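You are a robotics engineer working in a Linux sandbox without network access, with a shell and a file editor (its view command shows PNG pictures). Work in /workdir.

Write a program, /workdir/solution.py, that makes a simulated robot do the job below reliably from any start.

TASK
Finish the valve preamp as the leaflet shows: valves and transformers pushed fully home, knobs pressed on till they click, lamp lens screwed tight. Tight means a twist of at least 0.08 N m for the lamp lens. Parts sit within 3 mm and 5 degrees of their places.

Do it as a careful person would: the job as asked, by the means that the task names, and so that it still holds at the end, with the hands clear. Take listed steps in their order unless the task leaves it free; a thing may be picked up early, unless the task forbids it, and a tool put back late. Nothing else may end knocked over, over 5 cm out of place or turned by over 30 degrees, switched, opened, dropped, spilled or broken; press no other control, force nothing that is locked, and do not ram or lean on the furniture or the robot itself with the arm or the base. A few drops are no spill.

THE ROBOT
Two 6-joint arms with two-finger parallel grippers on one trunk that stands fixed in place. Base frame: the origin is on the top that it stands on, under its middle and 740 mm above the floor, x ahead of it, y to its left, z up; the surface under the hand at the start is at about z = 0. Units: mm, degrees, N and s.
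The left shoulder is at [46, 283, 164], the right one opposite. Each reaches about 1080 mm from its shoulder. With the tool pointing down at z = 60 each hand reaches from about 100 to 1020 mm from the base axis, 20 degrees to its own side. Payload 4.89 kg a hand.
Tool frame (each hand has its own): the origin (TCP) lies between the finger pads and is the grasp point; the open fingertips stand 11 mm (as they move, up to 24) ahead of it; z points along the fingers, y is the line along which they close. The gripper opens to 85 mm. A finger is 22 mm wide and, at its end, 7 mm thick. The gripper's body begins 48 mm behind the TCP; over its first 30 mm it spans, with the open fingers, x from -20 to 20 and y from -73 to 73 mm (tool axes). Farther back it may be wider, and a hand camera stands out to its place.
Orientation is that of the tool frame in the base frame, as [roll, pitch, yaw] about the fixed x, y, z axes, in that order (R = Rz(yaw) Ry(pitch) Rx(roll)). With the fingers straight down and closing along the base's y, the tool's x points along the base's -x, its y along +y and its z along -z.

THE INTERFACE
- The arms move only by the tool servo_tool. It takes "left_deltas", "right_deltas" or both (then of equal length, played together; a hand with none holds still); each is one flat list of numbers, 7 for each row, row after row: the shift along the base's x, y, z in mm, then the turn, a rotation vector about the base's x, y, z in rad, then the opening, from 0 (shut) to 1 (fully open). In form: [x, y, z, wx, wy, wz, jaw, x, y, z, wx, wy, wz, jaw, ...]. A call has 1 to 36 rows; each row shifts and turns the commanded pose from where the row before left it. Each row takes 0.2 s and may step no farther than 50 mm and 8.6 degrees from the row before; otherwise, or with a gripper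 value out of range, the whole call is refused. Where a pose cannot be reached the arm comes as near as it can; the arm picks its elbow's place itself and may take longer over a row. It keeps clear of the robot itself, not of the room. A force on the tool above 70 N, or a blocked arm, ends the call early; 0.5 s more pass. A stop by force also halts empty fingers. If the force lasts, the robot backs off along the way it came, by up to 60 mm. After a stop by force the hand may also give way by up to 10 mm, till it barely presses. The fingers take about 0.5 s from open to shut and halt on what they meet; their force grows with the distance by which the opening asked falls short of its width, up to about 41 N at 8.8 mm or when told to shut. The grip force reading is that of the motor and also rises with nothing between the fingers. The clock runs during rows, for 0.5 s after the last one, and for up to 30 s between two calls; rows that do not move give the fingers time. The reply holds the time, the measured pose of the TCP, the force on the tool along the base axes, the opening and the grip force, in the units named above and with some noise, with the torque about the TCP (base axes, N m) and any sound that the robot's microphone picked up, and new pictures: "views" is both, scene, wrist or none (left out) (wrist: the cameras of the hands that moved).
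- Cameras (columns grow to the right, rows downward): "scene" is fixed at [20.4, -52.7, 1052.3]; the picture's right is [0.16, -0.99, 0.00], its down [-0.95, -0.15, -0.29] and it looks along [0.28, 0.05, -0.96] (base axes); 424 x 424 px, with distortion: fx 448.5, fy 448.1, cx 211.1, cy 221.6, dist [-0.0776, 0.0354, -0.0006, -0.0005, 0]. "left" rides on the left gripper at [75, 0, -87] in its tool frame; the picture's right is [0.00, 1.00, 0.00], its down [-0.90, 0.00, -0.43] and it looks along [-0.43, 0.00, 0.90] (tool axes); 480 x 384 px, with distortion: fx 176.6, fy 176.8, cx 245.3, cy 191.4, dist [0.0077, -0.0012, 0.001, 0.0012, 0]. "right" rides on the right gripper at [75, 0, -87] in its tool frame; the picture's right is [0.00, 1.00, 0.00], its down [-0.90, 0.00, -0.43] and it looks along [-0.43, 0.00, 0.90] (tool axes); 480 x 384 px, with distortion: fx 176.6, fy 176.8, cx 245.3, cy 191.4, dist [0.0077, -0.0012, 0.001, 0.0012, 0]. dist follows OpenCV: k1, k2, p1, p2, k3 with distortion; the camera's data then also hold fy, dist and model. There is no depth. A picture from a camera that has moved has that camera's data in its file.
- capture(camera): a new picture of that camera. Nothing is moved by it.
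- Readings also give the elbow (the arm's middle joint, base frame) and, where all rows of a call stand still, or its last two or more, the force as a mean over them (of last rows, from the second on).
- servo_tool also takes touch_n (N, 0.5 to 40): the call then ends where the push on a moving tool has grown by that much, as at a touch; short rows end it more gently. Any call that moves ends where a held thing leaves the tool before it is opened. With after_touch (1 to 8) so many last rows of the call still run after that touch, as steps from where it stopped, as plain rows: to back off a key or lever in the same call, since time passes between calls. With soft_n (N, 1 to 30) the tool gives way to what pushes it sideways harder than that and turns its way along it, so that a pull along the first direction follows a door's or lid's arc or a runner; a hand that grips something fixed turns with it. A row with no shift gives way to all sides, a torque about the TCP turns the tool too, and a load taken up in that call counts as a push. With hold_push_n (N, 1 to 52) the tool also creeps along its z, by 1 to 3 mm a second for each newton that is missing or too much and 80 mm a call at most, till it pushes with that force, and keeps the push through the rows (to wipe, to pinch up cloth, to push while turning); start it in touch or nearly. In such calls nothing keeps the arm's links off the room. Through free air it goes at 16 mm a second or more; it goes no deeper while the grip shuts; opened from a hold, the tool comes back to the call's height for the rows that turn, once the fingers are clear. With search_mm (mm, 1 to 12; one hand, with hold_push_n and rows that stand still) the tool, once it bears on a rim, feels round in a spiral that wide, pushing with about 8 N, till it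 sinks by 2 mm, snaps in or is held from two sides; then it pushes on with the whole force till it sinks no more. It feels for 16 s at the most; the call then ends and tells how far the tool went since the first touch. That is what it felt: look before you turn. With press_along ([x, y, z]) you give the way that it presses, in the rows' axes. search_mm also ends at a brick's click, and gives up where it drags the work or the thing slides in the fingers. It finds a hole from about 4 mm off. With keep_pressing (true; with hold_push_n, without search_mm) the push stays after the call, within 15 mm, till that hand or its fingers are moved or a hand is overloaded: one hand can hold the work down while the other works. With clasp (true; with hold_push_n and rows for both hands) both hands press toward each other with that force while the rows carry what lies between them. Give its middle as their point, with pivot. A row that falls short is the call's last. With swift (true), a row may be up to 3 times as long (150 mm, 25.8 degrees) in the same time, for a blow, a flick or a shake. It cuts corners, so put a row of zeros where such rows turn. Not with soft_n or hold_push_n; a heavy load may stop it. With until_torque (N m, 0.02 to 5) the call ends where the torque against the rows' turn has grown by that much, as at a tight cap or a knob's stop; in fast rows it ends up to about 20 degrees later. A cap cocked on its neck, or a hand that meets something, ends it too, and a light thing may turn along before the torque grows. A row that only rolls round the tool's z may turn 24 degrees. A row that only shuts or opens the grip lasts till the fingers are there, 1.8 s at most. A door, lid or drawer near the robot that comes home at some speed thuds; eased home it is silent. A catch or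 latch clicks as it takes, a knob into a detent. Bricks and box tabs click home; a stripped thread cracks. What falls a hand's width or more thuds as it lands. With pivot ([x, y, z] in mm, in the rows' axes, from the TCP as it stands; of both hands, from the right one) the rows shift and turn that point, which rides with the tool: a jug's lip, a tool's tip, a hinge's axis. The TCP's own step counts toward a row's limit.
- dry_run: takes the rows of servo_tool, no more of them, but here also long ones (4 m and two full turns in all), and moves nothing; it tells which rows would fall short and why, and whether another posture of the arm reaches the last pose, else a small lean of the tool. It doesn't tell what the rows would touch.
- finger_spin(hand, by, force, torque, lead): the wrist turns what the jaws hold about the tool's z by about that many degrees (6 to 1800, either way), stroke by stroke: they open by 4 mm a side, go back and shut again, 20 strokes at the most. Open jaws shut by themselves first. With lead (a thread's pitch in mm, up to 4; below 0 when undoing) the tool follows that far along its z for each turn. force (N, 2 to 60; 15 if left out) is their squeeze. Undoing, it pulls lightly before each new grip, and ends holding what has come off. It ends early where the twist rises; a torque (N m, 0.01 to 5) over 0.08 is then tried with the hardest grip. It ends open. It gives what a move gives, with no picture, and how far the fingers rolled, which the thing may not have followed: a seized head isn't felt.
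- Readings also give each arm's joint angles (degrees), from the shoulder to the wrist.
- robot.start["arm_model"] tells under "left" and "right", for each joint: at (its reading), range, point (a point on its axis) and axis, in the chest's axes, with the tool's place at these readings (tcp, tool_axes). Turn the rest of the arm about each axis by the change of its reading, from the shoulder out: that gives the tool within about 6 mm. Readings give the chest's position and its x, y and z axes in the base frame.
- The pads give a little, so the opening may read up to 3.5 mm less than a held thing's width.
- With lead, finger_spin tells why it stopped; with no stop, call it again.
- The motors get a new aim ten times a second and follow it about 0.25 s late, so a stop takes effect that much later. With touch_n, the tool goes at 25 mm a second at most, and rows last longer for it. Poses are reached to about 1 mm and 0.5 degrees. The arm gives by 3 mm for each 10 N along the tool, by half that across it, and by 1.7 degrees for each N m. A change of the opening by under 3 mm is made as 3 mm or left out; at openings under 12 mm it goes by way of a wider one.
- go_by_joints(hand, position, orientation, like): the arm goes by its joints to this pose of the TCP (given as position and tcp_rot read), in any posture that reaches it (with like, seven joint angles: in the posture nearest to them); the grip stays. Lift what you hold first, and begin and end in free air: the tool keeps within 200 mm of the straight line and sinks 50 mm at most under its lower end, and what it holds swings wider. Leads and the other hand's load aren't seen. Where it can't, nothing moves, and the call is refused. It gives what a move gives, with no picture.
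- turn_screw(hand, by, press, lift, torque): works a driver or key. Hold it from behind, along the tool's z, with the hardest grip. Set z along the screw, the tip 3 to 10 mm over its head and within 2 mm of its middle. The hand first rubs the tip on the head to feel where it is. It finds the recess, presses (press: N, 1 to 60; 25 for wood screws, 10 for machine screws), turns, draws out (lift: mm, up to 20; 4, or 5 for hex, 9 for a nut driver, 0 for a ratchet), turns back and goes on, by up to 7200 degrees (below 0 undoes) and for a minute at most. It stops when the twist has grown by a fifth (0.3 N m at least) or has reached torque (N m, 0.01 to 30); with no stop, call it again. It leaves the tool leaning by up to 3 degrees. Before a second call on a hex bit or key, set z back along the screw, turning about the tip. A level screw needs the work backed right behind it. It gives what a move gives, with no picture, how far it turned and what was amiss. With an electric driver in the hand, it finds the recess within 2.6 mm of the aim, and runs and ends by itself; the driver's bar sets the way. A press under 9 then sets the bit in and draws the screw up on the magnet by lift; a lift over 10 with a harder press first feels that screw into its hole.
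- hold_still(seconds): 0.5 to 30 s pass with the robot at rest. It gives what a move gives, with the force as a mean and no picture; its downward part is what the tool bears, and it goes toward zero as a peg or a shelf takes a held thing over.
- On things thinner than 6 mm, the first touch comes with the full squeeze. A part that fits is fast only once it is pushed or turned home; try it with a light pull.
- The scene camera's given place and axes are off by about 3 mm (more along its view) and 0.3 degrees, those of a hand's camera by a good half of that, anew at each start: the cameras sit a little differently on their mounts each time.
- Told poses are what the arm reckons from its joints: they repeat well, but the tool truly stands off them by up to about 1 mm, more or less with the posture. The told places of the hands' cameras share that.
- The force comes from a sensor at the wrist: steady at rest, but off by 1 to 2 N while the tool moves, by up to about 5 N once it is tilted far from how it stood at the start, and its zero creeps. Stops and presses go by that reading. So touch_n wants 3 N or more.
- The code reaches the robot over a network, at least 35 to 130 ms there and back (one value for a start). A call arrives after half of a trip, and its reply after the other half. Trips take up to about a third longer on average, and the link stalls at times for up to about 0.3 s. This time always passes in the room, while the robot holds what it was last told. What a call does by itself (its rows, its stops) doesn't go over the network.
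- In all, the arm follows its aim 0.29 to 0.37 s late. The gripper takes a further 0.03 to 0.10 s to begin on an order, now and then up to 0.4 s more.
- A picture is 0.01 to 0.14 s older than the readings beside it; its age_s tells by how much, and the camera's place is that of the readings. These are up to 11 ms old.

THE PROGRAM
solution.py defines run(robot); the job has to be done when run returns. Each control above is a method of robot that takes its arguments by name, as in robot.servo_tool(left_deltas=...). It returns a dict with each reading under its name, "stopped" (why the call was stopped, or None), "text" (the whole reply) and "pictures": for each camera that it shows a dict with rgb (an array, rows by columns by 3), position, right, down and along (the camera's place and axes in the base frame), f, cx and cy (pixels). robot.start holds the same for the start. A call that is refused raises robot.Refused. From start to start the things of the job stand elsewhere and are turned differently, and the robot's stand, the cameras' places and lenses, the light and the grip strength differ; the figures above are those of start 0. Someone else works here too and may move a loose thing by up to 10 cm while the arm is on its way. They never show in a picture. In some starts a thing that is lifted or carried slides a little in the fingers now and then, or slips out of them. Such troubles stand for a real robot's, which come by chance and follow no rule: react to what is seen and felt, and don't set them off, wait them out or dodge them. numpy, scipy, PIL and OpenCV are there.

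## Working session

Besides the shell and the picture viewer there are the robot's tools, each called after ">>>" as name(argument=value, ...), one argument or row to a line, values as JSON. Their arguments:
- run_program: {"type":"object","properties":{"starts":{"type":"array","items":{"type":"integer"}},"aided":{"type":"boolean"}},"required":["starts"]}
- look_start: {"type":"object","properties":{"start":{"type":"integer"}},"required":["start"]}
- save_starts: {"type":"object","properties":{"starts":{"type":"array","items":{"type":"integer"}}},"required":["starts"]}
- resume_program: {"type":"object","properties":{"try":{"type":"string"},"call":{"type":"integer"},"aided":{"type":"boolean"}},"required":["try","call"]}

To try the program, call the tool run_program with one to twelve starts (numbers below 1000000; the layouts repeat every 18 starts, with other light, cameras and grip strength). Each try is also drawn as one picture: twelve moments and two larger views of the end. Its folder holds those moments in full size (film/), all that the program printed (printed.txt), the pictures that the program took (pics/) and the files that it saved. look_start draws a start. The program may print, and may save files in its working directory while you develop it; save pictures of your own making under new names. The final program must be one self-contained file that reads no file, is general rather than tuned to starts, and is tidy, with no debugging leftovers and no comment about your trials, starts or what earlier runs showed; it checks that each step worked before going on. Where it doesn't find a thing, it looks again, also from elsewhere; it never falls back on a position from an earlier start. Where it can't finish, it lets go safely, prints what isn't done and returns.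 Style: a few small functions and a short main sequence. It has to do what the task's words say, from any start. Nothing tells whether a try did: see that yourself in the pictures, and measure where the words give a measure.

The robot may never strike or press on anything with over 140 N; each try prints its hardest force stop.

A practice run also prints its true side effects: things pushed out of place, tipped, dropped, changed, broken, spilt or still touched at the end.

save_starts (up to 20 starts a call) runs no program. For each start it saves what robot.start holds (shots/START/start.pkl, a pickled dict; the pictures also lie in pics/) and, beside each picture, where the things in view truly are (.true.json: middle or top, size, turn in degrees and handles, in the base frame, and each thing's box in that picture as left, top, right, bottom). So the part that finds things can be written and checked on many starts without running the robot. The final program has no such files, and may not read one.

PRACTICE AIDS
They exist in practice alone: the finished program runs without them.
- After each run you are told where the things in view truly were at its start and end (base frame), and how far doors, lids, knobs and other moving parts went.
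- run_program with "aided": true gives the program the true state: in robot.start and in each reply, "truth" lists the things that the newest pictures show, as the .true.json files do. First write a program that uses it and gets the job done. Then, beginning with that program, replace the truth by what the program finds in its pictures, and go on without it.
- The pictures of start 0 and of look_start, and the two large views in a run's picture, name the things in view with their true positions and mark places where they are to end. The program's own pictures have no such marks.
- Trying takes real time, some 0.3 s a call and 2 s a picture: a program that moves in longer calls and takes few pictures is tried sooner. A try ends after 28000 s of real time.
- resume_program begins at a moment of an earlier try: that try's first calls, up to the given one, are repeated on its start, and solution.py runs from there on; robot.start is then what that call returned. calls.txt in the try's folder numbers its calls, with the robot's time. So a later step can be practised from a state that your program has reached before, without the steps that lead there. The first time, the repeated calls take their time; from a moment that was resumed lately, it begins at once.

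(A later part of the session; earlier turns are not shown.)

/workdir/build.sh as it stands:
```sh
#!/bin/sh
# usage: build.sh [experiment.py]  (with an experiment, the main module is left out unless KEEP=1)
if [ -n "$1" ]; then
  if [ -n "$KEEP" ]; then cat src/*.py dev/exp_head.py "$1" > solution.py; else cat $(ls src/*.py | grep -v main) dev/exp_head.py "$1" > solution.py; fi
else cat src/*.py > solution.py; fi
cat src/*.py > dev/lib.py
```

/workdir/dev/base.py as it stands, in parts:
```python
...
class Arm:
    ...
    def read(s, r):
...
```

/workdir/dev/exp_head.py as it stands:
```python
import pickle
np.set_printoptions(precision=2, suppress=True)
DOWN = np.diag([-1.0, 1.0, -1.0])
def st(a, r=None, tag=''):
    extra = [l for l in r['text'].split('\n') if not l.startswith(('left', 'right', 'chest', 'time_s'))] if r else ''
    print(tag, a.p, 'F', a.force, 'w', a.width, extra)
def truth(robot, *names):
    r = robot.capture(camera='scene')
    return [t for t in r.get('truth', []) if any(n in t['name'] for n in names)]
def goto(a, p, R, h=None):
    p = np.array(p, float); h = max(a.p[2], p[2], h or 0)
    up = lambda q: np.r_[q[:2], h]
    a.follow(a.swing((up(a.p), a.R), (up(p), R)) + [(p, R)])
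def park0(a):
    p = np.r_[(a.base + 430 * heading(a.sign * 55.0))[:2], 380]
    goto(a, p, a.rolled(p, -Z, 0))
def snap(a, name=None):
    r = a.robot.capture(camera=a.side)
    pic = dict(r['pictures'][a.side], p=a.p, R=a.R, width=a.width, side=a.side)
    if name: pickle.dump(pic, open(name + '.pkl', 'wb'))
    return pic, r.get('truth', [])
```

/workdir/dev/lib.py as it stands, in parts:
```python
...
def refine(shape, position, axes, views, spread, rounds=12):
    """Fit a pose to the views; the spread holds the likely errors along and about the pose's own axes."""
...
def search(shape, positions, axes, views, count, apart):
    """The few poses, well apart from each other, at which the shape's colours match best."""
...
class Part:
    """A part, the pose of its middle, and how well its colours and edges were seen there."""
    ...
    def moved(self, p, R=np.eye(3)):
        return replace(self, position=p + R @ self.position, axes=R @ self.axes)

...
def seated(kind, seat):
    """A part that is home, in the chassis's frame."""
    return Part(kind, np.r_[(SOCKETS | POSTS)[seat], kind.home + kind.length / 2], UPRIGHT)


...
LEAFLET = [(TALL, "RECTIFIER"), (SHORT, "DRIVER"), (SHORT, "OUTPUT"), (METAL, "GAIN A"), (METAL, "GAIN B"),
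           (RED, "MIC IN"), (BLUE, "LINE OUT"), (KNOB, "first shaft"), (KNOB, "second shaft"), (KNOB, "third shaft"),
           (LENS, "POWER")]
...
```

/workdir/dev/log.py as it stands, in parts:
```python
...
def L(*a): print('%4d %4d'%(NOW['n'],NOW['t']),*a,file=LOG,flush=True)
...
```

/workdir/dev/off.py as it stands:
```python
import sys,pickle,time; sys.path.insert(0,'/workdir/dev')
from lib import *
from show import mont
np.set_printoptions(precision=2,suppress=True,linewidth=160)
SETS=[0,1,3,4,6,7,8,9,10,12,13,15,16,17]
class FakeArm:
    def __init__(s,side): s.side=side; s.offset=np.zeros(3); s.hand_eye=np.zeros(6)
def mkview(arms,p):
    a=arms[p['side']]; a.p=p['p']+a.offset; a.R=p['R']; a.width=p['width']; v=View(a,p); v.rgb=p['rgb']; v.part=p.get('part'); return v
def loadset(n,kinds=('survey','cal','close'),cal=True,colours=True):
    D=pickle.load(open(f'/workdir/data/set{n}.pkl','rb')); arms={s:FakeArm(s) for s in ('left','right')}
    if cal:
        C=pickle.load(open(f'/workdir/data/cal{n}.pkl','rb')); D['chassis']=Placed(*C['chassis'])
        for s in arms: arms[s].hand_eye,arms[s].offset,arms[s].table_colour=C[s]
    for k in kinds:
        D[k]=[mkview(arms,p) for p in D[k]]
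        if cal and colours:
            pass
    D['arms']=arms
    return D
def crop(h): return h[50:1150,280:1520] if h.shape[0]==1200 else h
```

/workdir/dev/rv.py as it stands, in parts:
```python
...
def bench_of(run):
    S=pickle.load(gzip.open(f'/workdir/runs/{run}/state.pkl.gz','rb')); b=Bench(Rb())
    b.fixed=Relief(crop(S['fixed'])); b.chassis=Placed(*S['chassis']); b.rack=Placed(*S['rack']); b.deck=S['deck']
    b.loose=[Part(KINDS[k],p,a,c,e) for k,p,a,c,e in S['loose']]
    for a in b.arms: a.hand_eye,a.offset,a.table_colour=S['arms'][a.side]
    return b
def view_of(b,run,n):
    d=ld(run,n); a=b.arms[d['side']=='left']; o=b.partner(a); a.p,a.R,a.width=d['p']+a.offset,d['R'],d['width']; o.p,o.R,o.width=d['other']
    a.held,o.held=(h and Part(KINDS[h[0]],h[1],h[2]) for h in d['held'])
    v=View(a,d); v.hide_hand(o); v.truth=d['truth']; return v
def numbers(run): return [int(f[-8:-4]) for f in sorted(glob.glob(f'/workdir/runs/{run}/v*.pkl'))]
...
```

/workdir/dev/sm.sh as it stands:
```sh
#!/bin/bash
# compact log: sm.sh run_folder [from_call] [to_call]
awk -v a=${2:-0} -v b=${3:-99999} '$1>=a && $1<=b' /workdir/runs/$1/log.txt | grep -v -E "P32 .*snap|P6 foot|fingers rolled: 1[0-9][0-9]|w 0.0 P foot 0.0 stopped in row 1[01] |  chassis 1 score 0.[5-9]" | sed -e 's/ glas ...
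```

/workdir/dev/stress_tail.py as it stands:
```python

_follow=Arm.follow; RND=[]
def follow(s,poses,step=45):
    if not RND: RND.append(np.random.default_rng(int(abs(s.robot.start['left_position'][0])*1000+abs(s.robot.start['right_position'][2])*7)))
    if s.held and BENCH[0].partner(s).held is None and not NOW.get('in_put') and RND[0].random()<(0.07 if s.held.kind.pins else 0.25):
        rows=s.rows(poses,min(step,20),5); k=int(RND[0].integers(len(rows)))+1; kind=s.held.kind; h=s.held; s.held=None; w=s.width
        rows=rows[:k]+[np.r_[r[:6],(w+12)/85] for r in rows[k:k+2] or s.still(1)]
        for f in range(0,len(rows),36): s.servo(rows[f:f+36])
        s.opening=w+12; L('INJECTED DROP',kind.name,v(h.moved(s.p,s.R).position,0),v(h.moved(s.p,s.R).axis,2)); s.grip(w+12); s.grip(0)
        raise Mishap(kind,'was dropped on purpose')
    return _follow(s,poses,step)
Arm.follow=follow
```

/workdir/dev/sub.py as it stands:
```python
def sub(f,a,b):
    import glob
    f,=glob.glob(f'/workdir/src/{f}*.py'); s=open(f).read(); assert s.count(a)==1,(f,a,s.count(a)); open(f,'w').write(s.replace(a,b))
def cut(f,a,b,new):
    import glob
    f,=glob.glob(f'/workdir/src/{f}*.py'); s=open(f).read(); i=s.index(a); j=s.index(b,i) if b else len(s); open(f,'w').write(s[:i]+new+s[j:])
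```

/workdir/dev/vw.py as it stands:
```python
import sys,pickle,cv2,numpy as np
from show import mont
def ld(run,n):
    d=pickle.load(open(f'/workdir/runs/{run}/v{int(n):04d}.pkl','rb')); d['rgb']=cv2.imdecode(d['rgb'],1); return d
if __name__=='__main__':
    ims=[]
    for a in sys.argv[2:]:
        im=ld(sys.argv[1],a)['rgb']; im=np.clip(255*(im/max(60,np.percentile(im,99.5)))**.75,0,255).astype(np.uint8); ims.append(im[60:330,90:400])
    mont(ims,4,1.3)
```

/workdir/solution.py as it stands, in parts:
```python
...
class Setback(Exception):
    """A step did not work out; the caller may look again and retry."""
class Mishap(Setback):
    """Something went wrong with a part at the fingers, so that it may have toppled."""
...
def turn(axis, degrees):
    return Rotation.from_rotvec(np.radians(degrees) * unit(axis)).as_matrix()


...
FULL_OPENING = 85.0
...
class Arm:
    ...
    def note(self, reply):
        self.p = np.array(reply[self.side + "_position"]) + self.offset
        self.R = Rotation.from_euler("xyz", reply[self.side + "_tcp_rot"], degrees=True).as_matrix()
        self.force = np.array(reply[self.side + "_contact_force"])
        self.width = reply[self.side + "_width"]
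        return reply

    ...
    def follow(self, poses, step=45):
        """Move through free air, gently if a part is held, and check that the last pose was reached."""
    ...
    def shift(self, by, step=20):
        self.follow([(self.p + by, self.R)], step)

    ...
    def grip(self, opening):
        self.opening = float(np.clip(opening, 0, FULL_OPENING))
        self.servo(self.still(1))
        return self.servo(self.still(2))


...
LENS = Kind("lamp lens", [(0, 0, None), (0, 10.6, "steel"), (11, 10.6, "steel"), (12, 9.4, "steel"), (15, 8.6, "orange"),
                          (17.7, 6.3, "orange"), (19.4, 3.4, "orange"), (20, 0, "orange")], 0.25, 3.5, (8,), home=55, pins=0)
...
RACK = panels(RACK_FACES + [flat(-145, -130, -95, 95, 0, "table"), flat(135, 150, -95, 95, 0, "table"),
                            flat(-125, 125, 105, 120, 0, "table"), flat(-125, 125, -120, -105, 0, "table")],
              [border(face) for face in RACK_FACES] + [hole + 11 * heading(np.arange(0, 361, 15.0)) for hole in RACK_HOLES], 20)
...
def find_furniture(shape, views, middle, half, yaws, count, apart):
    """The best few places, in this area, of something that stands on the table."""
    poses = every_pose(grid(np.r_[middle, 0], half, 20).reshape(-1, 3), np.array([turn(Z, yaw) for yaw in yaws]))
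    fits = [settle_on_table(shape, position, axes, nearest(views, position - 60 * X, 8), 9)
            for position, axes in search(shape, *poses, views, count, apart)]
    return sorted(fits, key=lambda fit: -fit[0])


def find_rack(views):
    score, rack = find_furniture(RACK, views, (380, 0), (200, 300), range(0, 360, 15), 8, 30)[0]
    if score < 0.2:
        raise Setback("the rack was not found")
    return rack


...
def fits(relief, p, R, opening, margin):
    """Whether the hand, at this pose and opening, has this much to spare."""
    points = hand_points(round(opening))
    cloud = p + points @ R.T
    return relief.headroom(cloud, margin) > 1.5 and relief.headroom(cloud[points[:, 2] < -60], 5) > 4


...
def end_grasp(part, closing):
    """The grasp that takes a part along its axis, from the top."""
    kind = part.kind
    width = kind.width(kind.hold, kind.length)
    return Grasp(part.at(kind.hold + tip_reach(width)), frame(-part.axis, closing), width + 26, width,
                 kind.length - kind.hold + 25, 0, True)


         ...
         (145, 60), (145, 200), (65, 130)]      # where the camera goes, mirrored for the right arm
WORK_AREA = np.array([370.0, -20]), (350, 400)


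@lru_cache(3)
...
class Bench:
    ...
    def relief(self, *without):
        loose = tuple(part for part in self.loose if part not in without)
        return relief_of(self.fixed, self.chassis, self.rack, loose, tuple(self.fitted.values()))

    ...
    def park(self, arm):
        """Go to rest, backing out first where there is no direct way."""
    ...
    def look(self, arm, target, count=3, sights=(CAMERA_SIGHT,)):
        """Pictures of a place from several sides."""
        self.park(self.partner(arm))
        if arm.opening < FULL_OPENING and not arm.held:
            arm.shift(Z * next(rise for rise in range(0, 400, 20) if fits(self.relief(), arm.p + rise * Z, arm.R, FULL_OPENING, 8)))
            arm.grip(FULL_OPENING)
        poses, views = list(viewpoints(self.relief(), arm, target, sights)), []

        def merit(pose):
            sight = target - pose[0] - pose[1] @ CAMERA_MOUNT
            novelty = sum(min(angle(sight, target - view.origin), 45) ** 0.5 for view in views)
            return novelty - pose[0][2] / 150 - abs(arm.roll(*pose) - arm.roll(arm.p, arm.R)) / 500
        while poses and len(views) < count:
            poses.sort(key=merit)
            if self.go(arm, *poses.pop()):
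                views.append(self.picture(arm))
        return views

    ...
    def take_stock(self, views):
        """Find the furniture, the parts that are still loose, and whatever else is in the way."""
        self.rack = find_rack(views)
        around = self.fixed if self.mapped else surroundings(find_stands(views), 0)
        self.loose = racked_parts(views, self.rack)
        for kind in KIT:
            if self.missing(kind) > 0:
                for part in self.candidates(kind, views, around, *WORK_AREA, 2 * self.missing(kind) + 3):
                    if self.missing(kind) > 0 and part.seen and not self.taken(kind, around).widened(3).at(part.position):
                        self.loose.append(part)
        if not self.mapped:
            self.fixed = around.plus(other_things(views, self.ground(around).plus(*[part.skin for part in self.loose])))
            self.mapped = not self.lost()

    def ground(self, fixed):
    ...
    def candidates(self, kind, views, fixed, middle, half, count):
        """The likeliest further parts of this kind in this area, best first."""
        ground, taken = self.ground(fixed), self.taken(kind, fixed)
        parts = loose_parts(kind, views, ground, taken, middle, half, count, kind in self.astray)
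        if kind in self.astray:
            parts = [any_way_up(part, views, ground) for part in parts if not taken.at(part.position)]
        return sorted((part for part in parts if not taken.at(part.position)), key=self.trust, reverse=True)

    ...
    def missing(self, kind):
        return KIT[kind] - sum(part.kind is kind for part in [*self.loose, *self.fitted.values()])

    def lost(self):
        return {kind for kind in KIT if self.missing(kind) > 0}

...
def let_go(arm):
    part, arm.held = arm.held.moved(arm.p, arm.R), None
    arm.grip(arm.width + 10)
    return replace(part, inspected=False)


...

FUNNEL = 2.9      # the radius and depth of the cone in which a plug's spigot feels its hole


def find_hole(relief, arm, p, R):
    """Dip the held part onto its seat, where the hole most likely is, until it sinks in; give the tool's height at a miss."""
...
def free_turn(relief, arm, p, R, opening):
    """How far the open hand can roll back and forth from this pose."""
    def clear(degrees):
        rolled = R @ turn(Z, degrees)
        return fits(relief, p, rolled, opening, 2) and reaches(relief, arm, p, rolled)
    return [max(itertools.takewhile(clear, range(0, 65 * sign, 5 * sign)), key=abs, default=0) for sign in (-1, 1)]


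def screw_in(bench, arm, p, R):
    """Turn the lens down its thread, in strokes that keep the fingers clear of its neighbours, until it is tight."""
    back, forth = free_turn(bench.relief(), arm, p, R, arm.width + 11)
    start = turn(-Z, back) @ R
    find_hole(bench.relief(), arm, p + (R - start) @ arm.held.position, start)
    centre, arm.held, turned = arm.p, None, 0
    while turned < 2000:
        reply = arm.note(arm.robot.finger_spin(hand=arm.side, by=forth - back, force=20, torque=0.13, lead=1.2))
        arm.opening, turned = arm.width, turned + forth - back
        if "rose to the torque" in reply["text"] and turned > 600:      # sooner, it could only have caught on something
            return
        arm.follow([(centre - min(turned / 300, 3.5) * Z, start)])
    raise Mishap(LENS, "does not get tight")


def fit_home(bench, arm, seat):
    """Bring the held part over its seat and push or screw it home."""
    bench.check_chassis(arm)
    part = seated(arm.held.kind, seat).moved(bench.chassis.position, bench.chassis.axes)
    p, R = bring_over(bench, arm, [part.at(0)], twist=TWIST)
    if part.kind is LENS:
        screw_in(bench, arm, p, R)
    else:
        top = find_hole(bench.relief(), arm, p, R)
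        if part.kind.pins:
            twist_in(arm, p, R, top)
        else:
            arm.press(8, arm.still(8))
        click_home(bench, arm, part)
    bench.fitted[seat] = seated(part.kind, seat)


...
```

```bash
cd /workdir; W=200 dev/sm.sh 039_start85 | sed -n '/knob third/,$p' | head -60
```

```text
 888 1889 ===== knob third shaft real 1828 dry 6 MB 323 cpu 125
 905 1917 inspect r knob(163 -243 10)  c0.59 e0.42 moved (0.3 -0.7 0.0) err(0.1 0.4 0.0) tilt0
 909 1928 WAY r knob(163 -243 10)  c0.59 e0.42 room8 lean15 at30 open35 carry
 917 1943  last look (-0.4 -0.5 0.0) c0.28 e0.41 err(0.1 0.4 0.0) tilt0
 920 1948  take r w 21.2 of 21.5 miss (-0.3 0.1 -0.5) F (2.0 -1.7 -1.1) held (0.5 0.0 20.5) (-0.26 0.00 -0.97)
 924 1960    r (162.4 -42.5 75.7) F (0.2 -0.8 0.0) w 0.0 P foot 45.6 stopped in row 4 (right hand): the held thing left the tool
 924 1960 !!! SETBACK the knob slipped out of the right hand 
 924 1960 RECOVER
1003 2061  chassis 24 score 0.55 ('(-0.3 -0.0 0.0)', 'gap 0.4')
1003 2061  any way knob(66 -70 10)  c0.56 e0.41
1003 2061  any way knob(667 -131 12) ax(0.16 0.98 -0.14) c0.31 e0.23
1003 2061  any way knob(255 300 12) ax(1.00 -0.08 0.01) c0.20 e0.28
1003 2061 stock chassis (349.6 205.3 -0.1) -0.04 rack (368.1 -94.2 0.0) off (-0.9 0.5 -0.8) 2 lam(484 -212 10); kno(66 -70 10)
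1003 2061 ===== knob third shaft real 1988 dry 6 MB 323 cpu 155
1018 2115  any way knob(66 -71 10)  c0.73 e0.45
1018 2115  any way knob(66 -71 10)  c0.73 e0.45
1018 2115 inspect r knob(66 -71 10)  c0.73 e0.45 moved (-0.0 -0.8 0.0) err(-0.4 -0.1 0.0) tilt0
1021 2126 WAY r knob(66 -71 10)  c0.73 e0.45 room8 lean0 at30 open35 fin r
1029 2139  last look (0.2 -0.2 0.0) c0.44 e0.35 err(-0.4 -0.1 0.0) tilt0
1032 2144  take r w 21.2 of 21.5 miss (0.8 -0.7 -1.2) F (1.0 -1.1 -0.4) held (-0.7 0.0 18.6) (0.00 0.00 -1.00)
1039 2161  seat r roll 41 w 20.8 err(0.0 0.1 -0.3) tilt0
1044 2172  hole at (0.5 -0.2 7.6) tool (-0.4 -0.4 -7.6) dips 2 (12.5 7.6)
1045 2174    r (289.4 170.4 84.1) F (-0.3 -3.0 7.4) w 20.8 P8 foot 55.6 
1056 2191  HOME 
1056 2191 ===== lamp lens POWER real 2096 dry 6 MB 323 cpu 164
1074 2220 inspect r lamp (484 -212 10)  c0.36 e0.60 moved (-0.3 0.3 0.0) err(-1.0 0.2 0.0) tilt0
1078 2231 WAY r lamp (484 -212 10)  c0.36 e0.60 room8 lean0 at28 open35 fin r
1086 2244  last look (0.2 -0.7 0.0) c0.28 e0.54 err(-1.0 0.2 0.0) tilt0
1089 2249  take r w 21.6 of 21.2 miss (0.0 0.4 0.2) F (0.9 -0.4 -0.1) held (-0.3 -0.0 18.0) (-0.01 0.00 -1.00)
1094 2261  chassis 1 score 0.48 ('(1.1 2.2 0.0)', 'gap 2.2')
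1097 2266  seat r roll 7 w 21.2 err(0.1 -0.4 -0.4) tilt1
1102 2279  hole at (0.4 -0.5 4.9) tool (0.0 -0.6 -4.9) dips 2 (7.9 4.9)
1103 2287    r (289.6 101.5 87.5) F (0.5 -0.9 -0.2) w 31.6 P foot 0.0 fingers rolled: 90.0 / strokes: 2
1105 2297    r (289.2 101.7 87.1) F (1.1 -1.1 -0.4) w 31.6 P foot 0.0 fingers rolled: 90.0 / strokes: 2
1107 2308    r (289.6 101.2 86.8) F (0.8 -0.8 -0.1) w 31.6 P foot 0.0 fingers rolled: 90.0 / strokes: 2
1109 2318    r (289.4 101.4 86.8) F (0.9 -1.0 -0.4) w 31.6 P foot 0.0 fingers rolled: 90.0 / strokes: 2
1111 2329    r (289.4 101.2 86.4) F (0.8 -1.2 -0.6) w 31.6 P foot 0.0 fingers rolled: 90.0 / strokes: 2
1113 2340    r (289.4 101.5 87.4) F (0.7 -1.0 -0.8) w 31.6 P foot 0.0 fingers rolled: 90.0 / strokes: 2
1115 2351    r (289.0 102.1 85.9) F (1.1 -0.9 -1.0) w 31.6 P foot 0.0 fingers rolled: 90.0 / strokes: 2
1117 2362    r (289.9 100.8 85.1) F (0.3 -0.9 -0.4) w 31.6 P foot 0.0 fingers rolled: 90.0 / strokes: 2
1119 2372    r (289.9 101.0 84.8) F (0.9 -1.2 -0.6) w 31.6 P foot 0.0 fingers rolled: 90.0 / strokes: 2
1121 2382    r (290.2 100.6 84.4) F (0.5 -0.7 -0.6) w 31.6 P foot 0.0 fingers rolled: 90.0 / strokes: 2
1123 2393    r (288.7 101.8 85.3) F (1.0 -0.5 -0.5) w 31.6 P foot 0.0 fingers rolled: 90.0 / strokes: 2
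1125 2410    r (289.5 101.1 83.8) F (0.9 -0.6 -0.2) w 31.6 P foot 0.0 fingers rolled: 61.0 / strokes: 3 / stopped: the twist at the wrist rose to the torque asked for
1125 2410  HOME 
1127 2416 end real 2372
```

View /workdir/runs/039_start85/film.png

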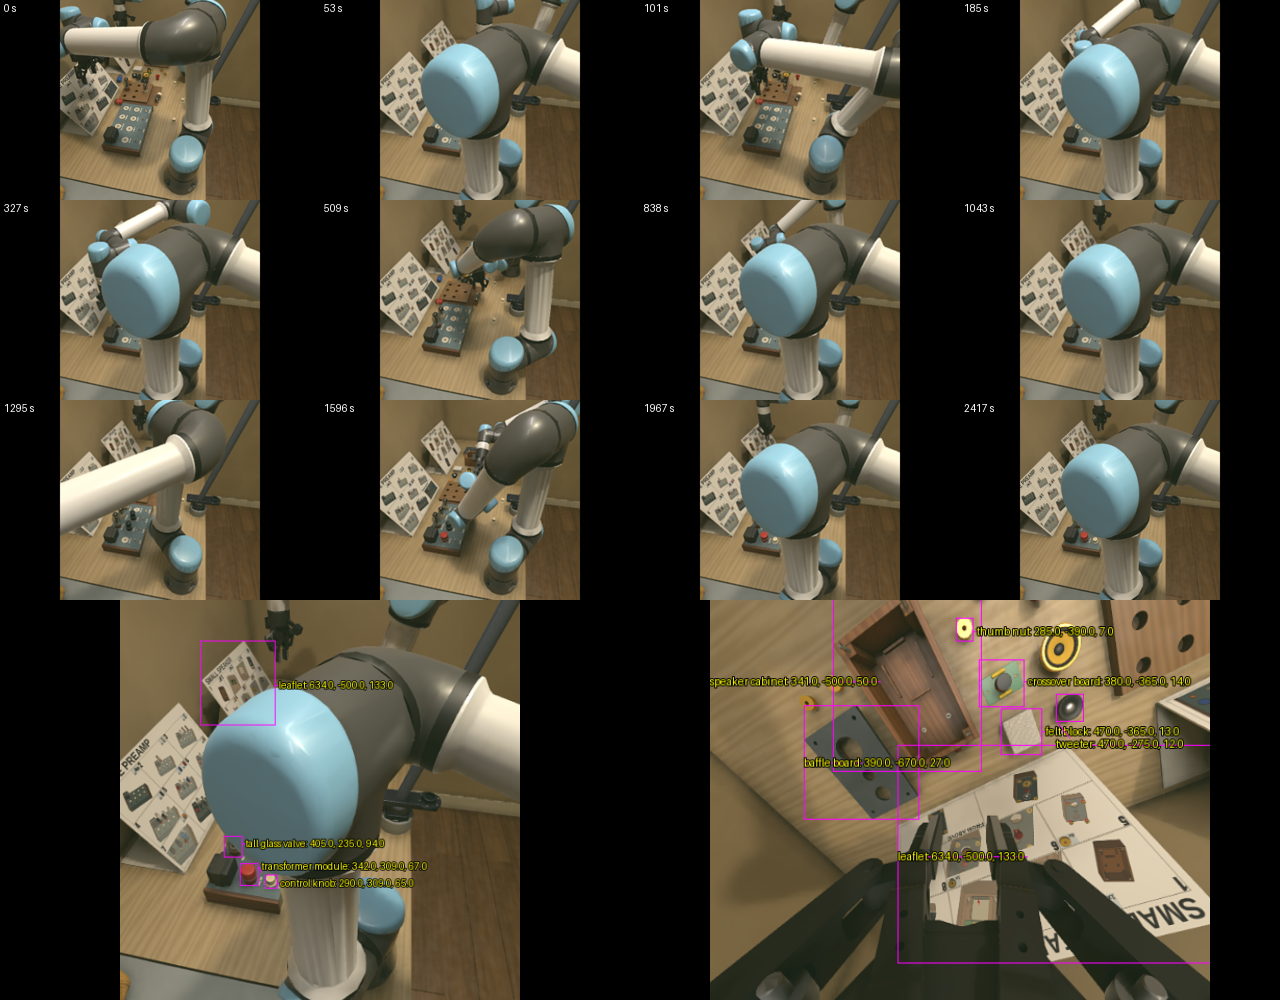

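```bash
cd /workdir/dev; cat > t_last.py <<'E'
from rv import *
for run in sys.argv[1:]:
    b=bench_of(run); L=open(f'/workdir/runs/{run}/log.txt').read().split('\n')
    last=[int(l.split()[0]) for l in L if ' chassis 1 ' in l]
    al=numbers(run)
    for n in last[-1:]:
        V=[view_of(b,run,n)]; nf=ld(run,n)['fitted']; out=[]
        for kind,seat in LEAFLET:
            h=seated(kind,seat).moved(b.chassis.position,b.chassis.axes); p=Part(kind,*refine(kind.fine,h.position,h.axes,V,(0,)*6,rounds=1)); out.append(f'{p.colour:.2f}/{p.edge:.2f}')
        print(run[-2:],nf,' '.join(out))
E
python t_last.py 039_start{72,74,78,84,85,86,89,73,82,87}; cd ../runs; grep -h " chassis 1 " 039*/log.txt | awk '{print $6}' | sort -n | awk '{a[NR]=$1} END{print NR,a[1],a[2],a[5],a[10],a[int(NR/2)],a[NR]}'; grep -h " chassis [2-9]" 039*/log.txt | cut -c1-100; grep -h " chassis 1 " 039*/log.txt | sed 's/.*gap //; s/[^0-9.]//g' | sort -n | tail -8 | tr '\n' ' '
```

```text
72 10 0.25/0.46 0.35/0.35 0.03/0.00 0.44/0.40 0.20/0.36 0.48/0.63 0.03/0.00 0.53/0.45 0.52/0.45 0.09/0.33 0.11/0.16
74 10 0.23/0.42 0.31/0.30 0.03/0.00 0.34/0.39 0.15/0.33 0.43/0.57 0.03/0.00 0.55/0.39 0.46/0.41 0.10/0.36 0.13/0.16
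78 10 0.03/0.00 0.15/0.13 0.33/0.05 0.21/0.36 0.35/0.34 0.53/0.59 0.03/0.00 0.59/0.45 0.52/0.41 0.31/0.05 0.16/0.20
84 10 0.24/0.47 0.31/0.35 0.03/0.00 0.38/0.41 0.18/0.39 0.43/0.59 0.03/0.00 0.58/0.40 0.46/0.43 0.11/0.35 0.13/0.16
85 10 0.03/0.00 0.07/0.00 0.22/0.00 0.21/0.40 0.33/0.33 0.52/0.62 0.03/0.00 0.57/0.50 0.56/0.48 0.26/0.00 0.23/0.19
86 10 0.22/0.45 0.37/0.36 0.03/0.00 0.42/0.39 0.20/0.33 0.41/0.60 0.03/0.00 0.52/0.41 0.51/0.41 0.08/0.33 0.12/0.16
89 10 0.23/0.47 0.31/0.34 0.03/0.00 0.36/0.41 0.16/0.36 0.46/0.60 0.03/0.00 0.56/0.40 0.43/0.43 0.09/0.37 0.13/0.19
73 10 0.26/0.48 0.32/0.34 0.03/0.00 0.38/0.42 0.17/0.40 0.46/0.61 0.03/0.00 0.58/0.43 0.48/0.43 0.08/0.38 0.12/0.17
82 10 0.24/0.46 0.35/0.37 0.03/0.00 0.41/0.39 0.22/0.34 0.40/0.60 0.03/0.00 0.54/0.42 0.50/0.43 0.08/0.33 0.11/0.17
87 10 0.30/0.44 0.03/0.00 0.03/0.00 0.38/0.43 0.03/0.00 0.44/0.60 0.23/0.39 0.48/0.49 0.47/0.43 0.04/0.41 0.03/0.00
110 0.40 0.40 0.40 0.42 0.52 0.79
 492  958  chassis 24 score 0.62 ('(0.1 -0.6 0.0)', 'gap 0.8')
1120 2262  chassis 4 score 0.48 ('(0.4 -0.3 0.0)', 'gap 0.8')
 809 1697  chassis 4 score 0.49 ('(0.4 -0.5 0.0)', 'gap 1.1')
1003 2061  chassis 24 score 0.55 ('(-0.3 -0.0 0.0)', 'gap 0.4')
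 536 1213  chassis 4 score 0.69 ('(0.2 -0.4 0.0)', 'gap 0.6')
 622 1408  chassis 4 score 0.64 ('(0.5 -0.6 0.0)', 'gap 1.1')
2.2 2.3 2.3 2.4 2.6 2.7 2.8 2.9 
```

```bash
cd /workdir; W=210 dev/sm.sh 039_start78 | grep -B12 -A12 "no way" | head -60; grep -h stock runs/039_start78/log.txt; cd runs; grep -h "hole at" 039*/log.txt | awk '{for(i=1;i<=NF;i++) if($i=="dips") print $(i+1)}' | sort -n | uniq -c | tr '\n' ';'; grep -h "P48\|did not" 039*/log.txt | head
```

```text
 330  675  HOME 
 330  675 ===== metal valve GAIN A real 792 dry 0 MB 323 cpu 72
 347  700 inspect r metal(87 -198 14) ax(-0.17 -0.98 -0.10) c0.62 e0.49 moved (-0.7 0.7 0.5) err(0.7 0.6 -2.0) tilt95
 351  712 WAY r metal(87 -198 14) ax(-0.17 -0.98 -0.10) c0.62 e0.49 room8 lean10 at21 open46 fin l
 359  726  last look (0.8 -0.1 0.0) c0.53 e0.36 err(0.7 0.6 -2.0) tilt95
 362  733  take r w 31.6 of 31.6 miss (-0.1 -0.5 0.1) F (-0.3 -0.8 0.7) held (-7.2 0.0 17.7) (-0.97 -0.00 0.26)
 378  785  take l w 25.5 of 25.4 miss (-0.7 -0.7 0.4) F (-0.9 0.6 2.2) held (-1.0 0.0 31.0) (0.00 0.00 -1.00)
 389  806  seat l roll -5 w 25.5 err(0.3 1.1 -1.4) tilt0
 394  817  hole at (-0.9 0.2 10.2) tool (1.0 -0.0 -10.2) dips 2 (13.0 10.9)
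 396  822    l (290.7 189.9 104.0) F (1.1 -0.2 0.6) w 25.5 P8 foot 39.4 
 407  839  HOME 
 407  839 ===== metal valve GAIN B real 936 dry 0 MB 323 cpu 77
 412  852 !!! SETBACK there is no way to get at a metal valve 
 412  852 RECOVER
 492  958  chassis 24 score 0.62 ('(0.1 -0.6 0.0)', 'gap 0.8')
 492  958 stock chassis (300.9 155.3 -0.1) 0.09 rack (320.7 -145.5 0.0) off (0.9 0.9 -0.7) 7 blu(520 -230 17); red(71 -104 17); met(126 -300 13); lam(269 -274 10); kno(427 33 10); kno(105 -6 10); kno(203 -235 1
 492  958 ===== metal valve GAIN B real 1074 dry 0 MB 331 cpu 112
 507 1016 inspect r metal(127 -298 14) ax(-0.63 -0.76 -0.13) c0.58 e0.49 moved (1.3 2.1 0.8) err(1.1 0.5 -1.8) tilt95
 510 1025 WAY r metal(127 -298 14) ax(-0.63 -0.76 -0.13) c0.58 e0.49 room8 lean23 at17 open46 carry
 518 1039  last look (-0.2 0.8 0.1) c0.43 e0.43 err(1.1 0.5 -1.8) tilt95
 521 1046  take r w 31.6 of 31.6 miss (-0.2 0.3 -0.8) F (-1.1 -0.1 0.1) held (-7.3 0.0 18.9) (-0.87 -0.00 0.50)
 527 1073    r (103.4 145.3 28.0) F (0.6 1.0 2.0) w 31.6 P foot 15.3 stopped in row 22 (right hand): touch
 529 1075  put down metal(99 160 15) ax(-0.26 0.97 -0.00) c0.58 e0.49
 552 1108 inspect l metal(101 164 14) ax(-0.26 0.96 -0.13) c0.59 e0.51 moved (2.0 4.0 -1.0) err(1.3 0.4 -1.8) tilt95
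 556 1125 WAY r metal(101 164 14) ax(-0.26 0.96 -0.13) c0.59 e0.51 room8 lean8 at25 open46 fin l
 118  199 stock chassis (300.9 155.3 -0.1) 0.09 rack (320.4 -145.2 0.0) off (0.9 0.9 -0.7) 10 sho(353 -85 48); tal(415 -145 62); blu(520 -229 16); red(71 -104 17); sho(343 -26 17); met(87 -199 13); lam(269 -274 10); kno(427 33 10); kno(104 -6 10); kno(203 -235 14)
 492  958 stock chassis (300.9 155.3 -0.1) 0.09 rack (320.7 -145.5 0.0) off (0.9 0.9 -0.7) 7 blu(520 -230 17); red(71 -104 17); met(126 -300 13); lam(269 -274 10); kno(427 33 10); kno(105 -6 10); kno(203 -235 14)
     95 2;      6 3;      5 4;      3 5;      1 6;
```

```bash
cd /workdir/runs; python - <<'E'
import re,glob,numpy as np
n=0
for f in sorted(glob.glob('03[2679]*/log.txt')):
    kind=None
    for l in open(f):
        if '=====' in l: kind=l.split()[3]
        if ' seat ' in l and 'roll' in l: seat=l.strip()
        m=re.search(r'hole at \((.*?)\) tool \((.*?)\) dips (\d+) \((.*?)\)',l)
        if m:
            n+=1; t=np.array(m[2].split(),float); e=re.search(r'err\((.*?)\) tilt(\d+)',seat)
            e2=np.array(e[1].split(),float) if e else np.zeros(3)
            if np.hypot(*t[:2])>2.5 or abs(e2[2])>3.5 or int(m[3])>5 or (e and int(e[2])>3) or kind=='lamp' and np.hypot(*t[:2])>1.2: print(f[:11],kind,t,m[3],e2,e and e[2])
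print(n)
E
```

```text
032_start10 tall [  3.4   3.1 -11.8] 13 [-1.  -1.3 -0.4] 5
032_start10 short [ 0.4  0.4 -7.9] 2 [-0.9 -0.3 -3.8] 0
032_start10 knob [-0.  -0.5 -4.3] 2 [-0.4 -1.  -4.8] 1
032_start10 lamp [-1.7  0.5 -5.2] 2 [ 1.   0.2 -0.4] 0
032_start16 metal [  0.1  -0.2 -14.9] 2 [-1.3  0.5  4.7] 1
032_start17 short [ 0.2 -0.3 -3.1] 2 [ 0.6  1.  -6.9] 1
032_start17 metal [  1.7  -0.7 -15.5] 5 [-0.3  1.1  5.1] 0
032_start2/ metal [ -1.4   0.  -11.7] 6 [ 0.1 -0.8  0.3] 0
036_start38 short [ -1.2  -0.5 -11.8] 6 [-0.6 -1.1  1.1] 0
036_start42 tall [ -0.2   4.8 -10.4] 3 [-0.9  0.1 -0.7] 4
036_start44 tall [ 2.6 -3.2 -9.2] 14 [ 0.5 -1.1 -0. ] 4
036_start44 lamp [ 1.  -1.1 -4.3] 2 [-0.7 -0.5  0.3] 0
036_start47 blue [ 0.6 -0.9 -9.2] 7 [-0.4 -1.1 -1.7] 1
036_start47 lamp [ 0.6 -1.3 -4.8] 2 [-1.5 -0.1 -0.1] 0
036_start53 metal [ -0.1   0.1 -17.8] 2 [-0.9  0.3  6.8] 1
037_start37 metal [ -0.4   0.1 -15.8] 2 [ 0.5 -1.3  5.3] 0
037_start48 red [ -0.1  -0.1 -15.6] 2 [-0.9  0.8  4.9] 1
037_start49 tall [  1.1  -6.3 -12.9] 18 [ 0.7 -2.   1.1] 6
037_start49 metal [  0.4   0.  -15.5] 2 [-1.3 -0.7  5. ] 1
039_start73 metal [ -1.4   1.3 -10.5] 6 [ 1.3  1.9 -0.1] 1
039_start74 lamp [-1.5  0.7 -4.1] 2 [0.6 0.2 0. ] 0
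039_start85 short [ 0.2 -0.4 -7.3] 2 [-0.2 -0.4 -4.1] 0
039_start87 knob [ -0.1   0.2 -11.3] 2 [-0.3 -0.5  3.8] 1
303
```

```bash
cd /workdir/dev; python - <<'E'
from sub import *
cut('80','def screw_in(','def fit_home(','''def screw_in(bench, arm, lens, p, R):
    """Set the lens on its post and turn it until it is tight, in strokes that keep the fingers clear of its neighbours."""
    back, forth = free_turn(bench.relief(), arm, p, R, arm.width + 11)
    start = turn(-Z, back) @ R
    find_hole(bench.relief(), arm, p + (R - start) @ arm.held.position, start)
    centre = end_grasp(lens, Y).p + THREAD * Z
    centre += np.clip(arm.p - centre, -1.2, 1.2)
    let_go(arm)
    for turned in range(0, 2000, max(forth - back, 30)):
        arm.follow([(centre - min(turned / 300, THREAD - 1) * Z, start)])
        reply = arm.note(arm.robot.finger_spin(hand=arm.side, by=forth - back, force=20, torque=0.13, lead=1.2))
        arm.opening = arm.width
        if "rose to the torque" in reply["text"] and turned > 500:      # sooner, it could only have caught on something
            return
    raise Mishap(LENS, "does not get tight")


''')
sub('80','screw_in(bench, arm, p, R)\n    else','screw_in(bench, arm, part, p, R)\n    else')
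sub('80','''feels its hole
''','''feels its hole
THREAD = 4.5      # how far the lens sinks as it is screwed in
''')
sub('70','''            self.mapped = not self.lost()
''','''        self.mapped = not self.lost()
''')
sub('70','''WORK_AREA = np.array([370.0, -20]), (350, 400)
''','''WORK_AREA = np.array([370.0, -20]), (350, 400)
WHOLE_BENCH = np.array([340.0, 0]), (380, 500)
''')
sub('70','''                for part in self.candidates(kind, views, around, *WORK_AREA, 2 * self.missing(kind) + 3):
''','''                area = WHOLE_BENCH if kind in self.astray else WORK_AREA
                for part in self.candidates(kind, views, around, *area, 2 * self.missing(kind) + 3):
''')
sub('70','''            arm.shift(Z * next(rise for rise in range(0, 400, 20) if fits(self.relief(), arm.p + rise * Z, arm.R, FULL_OPENING, 8)))
            arm.grip(FULL_OPENING)
''','''            if not fits(self.relief(), arm.p, arm.R, FULL_OPENING, 8):
                self.park(arm)
            arm.grip(FULL_OPENING)
''')
sub('50','''    score, rack = find_furniture(RACK, views, (380, 0), (200, 300), range(0, 360, 15), 8, 30)[0]
    if score < 0.2:
        raise Setback("the rack was not found")
    return rack
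''','''    for score, rack in find_furniture(RACK, views, (380, 0), (200, 300), range(0, 360, 15), 8, 30):
        if score > 0.2:
            return rack
    raise Setback("the rack was not found")
''')
E
cat > e_lens.py <<'E'

LEAFLET[:] = [(LENS, "POWER")]
_take2=take
def take(arm,part,grasp):
    slid = 5*(int(arm.robot.start['left_position'][0])%2)
    L('pretend slide',slid)
    _take2(arm,part,replace(grasp,p=grasp.p+slid*Z)); arm.held=replace(arm.held,position=arm.held.position-slid*Z)
E
cd ..; cat dev/log.py dev/e_lens.py > dev/tmp_exp.py; KEEP=1 ./build.sh dev/tmp_exp.py; python -c "import ast;ast.parse(open('solution.py').read())"
```

```text
(no output)
```

>>> run_program(
  starts=[0,1,3,9],
  aided=true,
)

```text
start 0: the program ran to its end; ended at 436 s after 182 calls; force stops 0; side effects: none; picture: runs/040_start0/film.png
truly, at the start (base frame, mm): tall glass valve middle [465.0, -95.0, 62.0], turned -90.0 degrees; short glass valve middle [283.0, -70.0, 19.0], turned 169.0 degrees; short glass valve middle [196.0, -70.0, 16.0], turned -170.0 degrees; transformer module middle [486.0, 76.0, 17.0], turned -110.0 degrees; metal valve middle [287.0, 5.0, 19.0], turned 118.0 degrees; metal valve middle [314.0, -207.0, 16.0], turned -160.0 degrees; transformer module middle [572.0, -221.0, 17.0], turned -176.0 degrees; control knob middle [125.0, -1.0, 10.0], turned 14.0 degrees; control knob middle [224.0, 62.0, 10.0], turned 69.0 degrees; control knob middle [57.0, -69.0, 10.0], turned 136.0 degrees; lamp lens middle [175.0, 74.0, 10.0], turned -156.0 degrees; leaflet middle [634.0, 90.0, 133.0], turned -90.0 degrees; preamp chassis middle [350.0, 205.0, 52.0], turned -90.0 degrees; tweeter middle [470.0, -275.0, 12.0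], turned -90.0 degrees; felt block middle [470.0, -365.0, 13.0], turned -90.0 degrees; woofer middle [380.0, -275.0, 19.0], turned -90.0 degrees
truly, at the end (base frame, mm): tall glass valve middle [465.0, -95.0, 62.0], turned -90.0 degrees; short glass valve middle [283.0, -70.0, 19.0], turned 169.0 degrees; short glass valve middle [196.0, -70.0, 16.0], turned -170.0 degrees; transformer module middle [486.0, 76.0, 17.0], turned -110.0 degrees; metal valve middle [287.0, 5.0, 19.0], turned 118.0 degrees; metal valve middle [314.0, -207.0, 16.0], turned -160.0 degrees; transformer module middle [572.0, -221.0, 17.0], turned -176.0 degrees; control knob middle [125.0, -1.0, 10.0], turned 14.0 degrees; control knob middle [224.0, 62.0, 10.0], turned 69.0 degrees; control knob middle [57.0, -69.0, 10.0], turned 136.0 degrees; lamp lens middle [290.0, 101.0, 65.0], turned 25.0 degrees; leaflet middle [634.0, -500.0, 133.0], turned -90.0 degrees; speaker cabinet middle [341.0, -500.0, 50.0], turned -90.0 degrees; felt block middle [470.0, -365.0, 13.0], turned -90.0 degrees; crossover board middle [380.0, -365.0, 14.0], turned -90.0 degrees; baffle board middle [390.0, -670.0, 27.0], turned -90.0 degrees

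start 1: the program ran to its end; ended at 514 s after 217 calls; force stops 0; side effects: none; picture: runs/040_start1/film.png
truly, at the start (base frame, mm): tall glass valve middle [465.0, 5.0, 62.0], turned -90.0 degrees; short glass valve middle [184.0, 205.0, 16.0], turned -74.0 degrees; short glass valve middle [318.0, 117.0, 16.0], turned 160.0 degrees; transformer module middle [437.0, -139.0, 18.0], turned -108.0 degrees; metal valve middle [574.0, -106.0, 16.0], turned -4.0 degrees; transformer module middle [158.0, -166.0, 17.0], turned 167.0 degrees; control knob middle [484.0, 211.0, 10.0], turned -138.0 degrees; control knob middle [272.0, 28.0, 14.0], turned -90.0 degrees; control knob middle [180.0, -83.0, 10.0], turned 117.0 degrees; lamp lens middle [299.0, -97.0, 13.0], turned -96.0 degrees; tweeter middle [470.0, -175.0, 12.0], turned -90.0 degrees; felt block middle [470.0, -265.0, 13.0], turned -90.0 degrees; woofer middle [380.0, -175.0, 19.0], turned -90.0 degrees; leaflet middle [634.0, -400.0, 133.0], turned -90.0 degrees; leaflet middle [628.0, 183.0, 133.0], turned -92.0 degrees; crossover board middle [380.0, -265.0, 14.0], turned -90.0 degrees
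truly, at the end (base frame, mm): tall glass valve middle [465.0, 5.0, 62.0], turned -90.0 degrees; short glass valve middle [184.0, 205.0, 16.0], turned -74.0 degrees; short glass valve middle [318.0, 117.0, 16.0], turned 160.0 degrees; transformer module middle [437.0, -139.0, 18.0], turned -108.0 degrees; metal valve middle [574.0, -106.0, 16.0], turned -4.0 degrees; control knob middle [484.0, 211.0, 10.0], turned -138.0 degrees; control knob middle [272.0, 28.0, 14.0], turned -90.0 degrees; lamp lens middle [290.0, 201.0, 65.0], turned 133.0 degrees; leaflet middle [634.0, -400.0, 133.0], turned -90.0 degrees; baffle board middle [390.0, -570.0, 27.0], turned -90.0 degrees; speaker cabinet middle [341.0, -400.0, 50.0], turned -90.0 degrees; baffle rest middle [369.0, -570.0, 11.0], turned -90.0 degrees; felt block middle [470.0, -265.0, 13.0], turned -90.0 degrees; crossover board middle [380.0, -265.0, 14.0], turned -90.0 degrees; thumb nut middle [285.0, -290.0, 7.0], turned 90.0 degrees; tweeter middle [470.0, -175.0, 12.0], turned -90.0 degrees

start 3: the program ran to its end; ended at 450 s after 183 calls; force stops 0; side effects: none; picture: runs/040_start3/film.png
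truly, at the start (base frame, mm): tall glass valve middle [328.0, -41.0, 40.0], turned -39.0 degrees; short glass valve middle [284.0, -163.0, 19.0], turned -170.0 degrees; short glass valve middle [431.0, 27.0, 16.0], turned 74.0 degrees; transformer module middle [491.0, 40.0, 17.0], turned 106.0 degrees; metal valve middle [280.0, -23.0, 20.0], turned -171.0 degrees; metal valve middle [127.0, -78.0, 16.0], turned -95.0 degrees; transformer module middle [465.0, -155.0, 40.0], turned -90.0 degrees; control knob middle [160.0, -175.0, 10.0], turned 157.0 degrees; control knob middle [149.0, -232.0, 10.0], turned 76.0 degrees; control knob middle [616.0, -166.0, 10.0], turned -90.0 degrees; lamp lens middle [530.0, -223.0, 10.0], turned -127.0 degrees; leaflet middle [628.0, 91.0, 133.0], turned -90.0 degrees; leaflet middle [634.0, -500.0, 133.0], turned -90.0 degrees; preamp chassis middle [350.0, 205.0, 52.0], turned -90.0 degrees; felt block middle [470.0, -365.0, 13.0], turned -90.0 degrees; tweeter middle [470.0, -275.0, 12.0], turned -90.0 degrees
truly, at the end (base frame, mm): tall glass valve middle [328.0, -41.0, 40.0], turned -39.0 degrees; short glass valve middle [284.0, -163.0, 19.0], turned -170.0 degrees; short glass valve middle [431.0, 27.0, 16.0], turned 74.0 degrees; transformer module middle [491.0, 40.0, 17.0], turned 106.0 degrees; metal valve middle [280.0, -23.0, 20.0], turned -171.0 degrees; metal valve middle [127.0, -78.0, 16.0], turned -95.0 degrees; transformer module middle [465.0, -155.0, 40.0], turned -90.0 degrees; control knob middle [160.0, -175.0, 10.0], turned 157.0 degrees; control knob middle [149.0, -232.0, 10.0], turned 76.0 degrees; control knob middle [616.0, -166.0, 10.0], turned -90.0 degrees; lamp lens middle [290.0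, 101.0, 65.0], turned 86.0 degrees; leaflet middle [634.0, -500.0, 133.0], turned -90.0 degrees; speaker cabinet middle [341.0, -500.0, 50.0], turned -90.0 degrees; felt block middle [470.0, -365.0, 13.0], turned -90.0 degrees; crossover board middle [380.0, -365.0, 14.0], turned -90.0 degrees; baffle board middle [390.0, -670.0, 27.0], turned -90.0 degrees

start 9: the program ran to its end; ended at 440 s after 182 calls; force stops 0; side effects: none; picture: runs/040_start9/film.png
truly, at the start (base frame, mm): tall glass valve middle [465.0, 5.0, 62.0], turned -90.0 degrees; short glass valve middle [343.0, -124.0, 15.0], turned -111.0 degrees; short glass valve middle [141.0, -42.0, 15.0], turned -176.0 degrees; transformer module middle [96.0, 72.0, 17.0], turned -175.0 degrees; metal valve middle [497.0, 141.0, 16.0], turned 20.0 degrees; metal valve middle [534.0, -65.0, 15.0], turned -106.0 degrees; transformer module middle [524.0, -115.0, 17.0], turned 178.0 degrees; control knob middle [270.0, -19.0, 14.0], turned 122.0 degrees; control knob middle [210.0, -59.0, 10.0], turned 162.0 degrees; control knob middle [232.0, -168.0, 10.0], turned 153.0 degrees; lamp lens middle [439.0, -113.0, 10.0], turned -21.0 degrees; leaflet middle [634.0, 190.0, 133.0], turned -90.0 degrees; tweeter middle [470.0, -175.0, 12.0], turned -90.0 degrees; felt block middle [470.0, -265.0, 13.0], turned -90.0 degrees; woofer middle [380.0, -175.0, 19.0], turned -90.0 degrees; leaflet middle [634.0, -400.0, 133.0], turned -90.0 degrees
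truly, at the end (base frame, mm): tall glass valve middle [465.0, 5.0, 62.0], turned -90.0 degrees; short glass valve middle [343.0, -124.0, 15.0], turned -111.0 degrees; short glass valve middle [141.0, -42.0, 15.0], turned -176.0 degrees; transformer module middle [96.0, 72.0, 17.0], turned -175.0 degrees; metal valve middle [497.0, 141.0, 16.0], turned 20.0 degrees; metal valve middle [534.0, -65.0, 15.0], turned -106.0 degrees; transformer module middle [524.0, -115.0, 17.0], turned 178.0 degrees; control knob middle [270.0, -19.0, 14.0], turned 122.0 degrees; control knob middle [210.0, -59.0, 10.0], turned 162.0 degrees; control knob middle [232.0, -168.0, 10.0], turned 153.0 degrees; lamp lens middle [290.0, 201.0, 65.0], turned 8.0 degrees; leaflet middle [634.0, -400.0, 133.0], turned -90.0 degrees; baffle board middle [390.0, -570.0, 27.0], turned -90.0 degrees; speaker cabinet middle [341.0, -400.0, 50.0], turned -90.0 degrees; baffle rest middle [369.0, -570.0, 11.0], turned -90.0 degrees; felt block middle [470.0, -265.0, 13.0], turned -90.0 degrees
```

```bash
cd /workdir; for s in 0 1 3 9; do echo "## $s"; grep -E "pretend|hole at|rose|SETB" runs/040_start$s/log.txt | cut -c1-170; grep -c "fingers rolled" runs/040_start$s/log.txt; done; grep "fingers rolled" runs/040_start0/log.txt | cut -c1-120 | sed -n '1,3p;$p'
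```

```text
## 0
 144  280 pretend slide 5
 160  316  hole at (0.1 0.3 10.3) tool (-0.3 -0.2 -10.3) dips 2 (13.3 10.3)
 180  429    r (289.9 100.0 84.9) F (-0.1 0.4 -1.8) w 31.2 P foot 0.0 fingers rolled: 79.0 / strokes: 3 / stopped: the twist at the wrist rose to the torque asked for
9
## 1
 142  272 pretend slide 5
 176  338 pretend slide 5
 193  381  hole at (-0.0 -1.2 10.7) tool (1.0 0.6 -10.7) dips 2 (13.9 13.2)
 215  506    r (290.9 199.7 85.0) F (0.9 0.0 0.1) w 32.0 P foot 0.0 fingers rolled: 8.0 / strokes: 2 / stopped: the twist at the wrist rose to the torque asked for
10
## 3
 144  281 pretend slide 5
 161  327  hole at (0.4 -1.1 10.6) tool (1.2 0.2 -10.6) dips 2 (13.0 13.0)
 181  443    r (290.1 100.9 83.7) F (-0.7 0.6 0.0) w 32.6 P foot 0.0 fingers rolled: 76.0 / strokes: 3 / stopped: the twist at the wrist rose to the torque asked for
9
## 9
 141  269 pretend slide 0
 158  310  hole at (-1.0 0.6 4.1) tool (-1.0 0.6 -4.1) dips 2 (7.9 7.7)
 180  432    r (290.0 200.9 83.6) F (1.0 0.1 0.7) w 33.1 P foot 0.0 fingers rolled: 8.0 / strokes: 2 / stopped: the twist at the wrist rose to the torque asked for
10
 164  327    r (288.9 100.3 88.5) F (0.0 -0.2 -0.8) w 32.3 P foot 0.0 fingers rolled: 120.0 / strokes: 2
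 166  339    r (289.4 100.0 88.6) F (0.0 -0.1 -1.6) w 32.3 P foot 0.0 fingers rolled: 120.0 / strokes: 2
 168  351    r (289.4 100.1 86.7) F (0.5 0.6 -1.0) w 31.5 P foot 0.0 fingers rolled: 120.0 / strokes: 2
 180  429    r (289.9 100.0 84.9) F (-0.1 0.4 -1.8) w 31.2 P foot 0.0 fingers rolled: 79.0 / strokes: 3 / stopped: the t
```

```bash
cd /workdir; cat dev/log.py dev/stress_tail.py > dev/stress.py; KEEP=1 ./build.sh dev/stress.py; df -h /workdir | tail -1
```

```text
/dev/vda        252G  7.6G   74G  10% /
```

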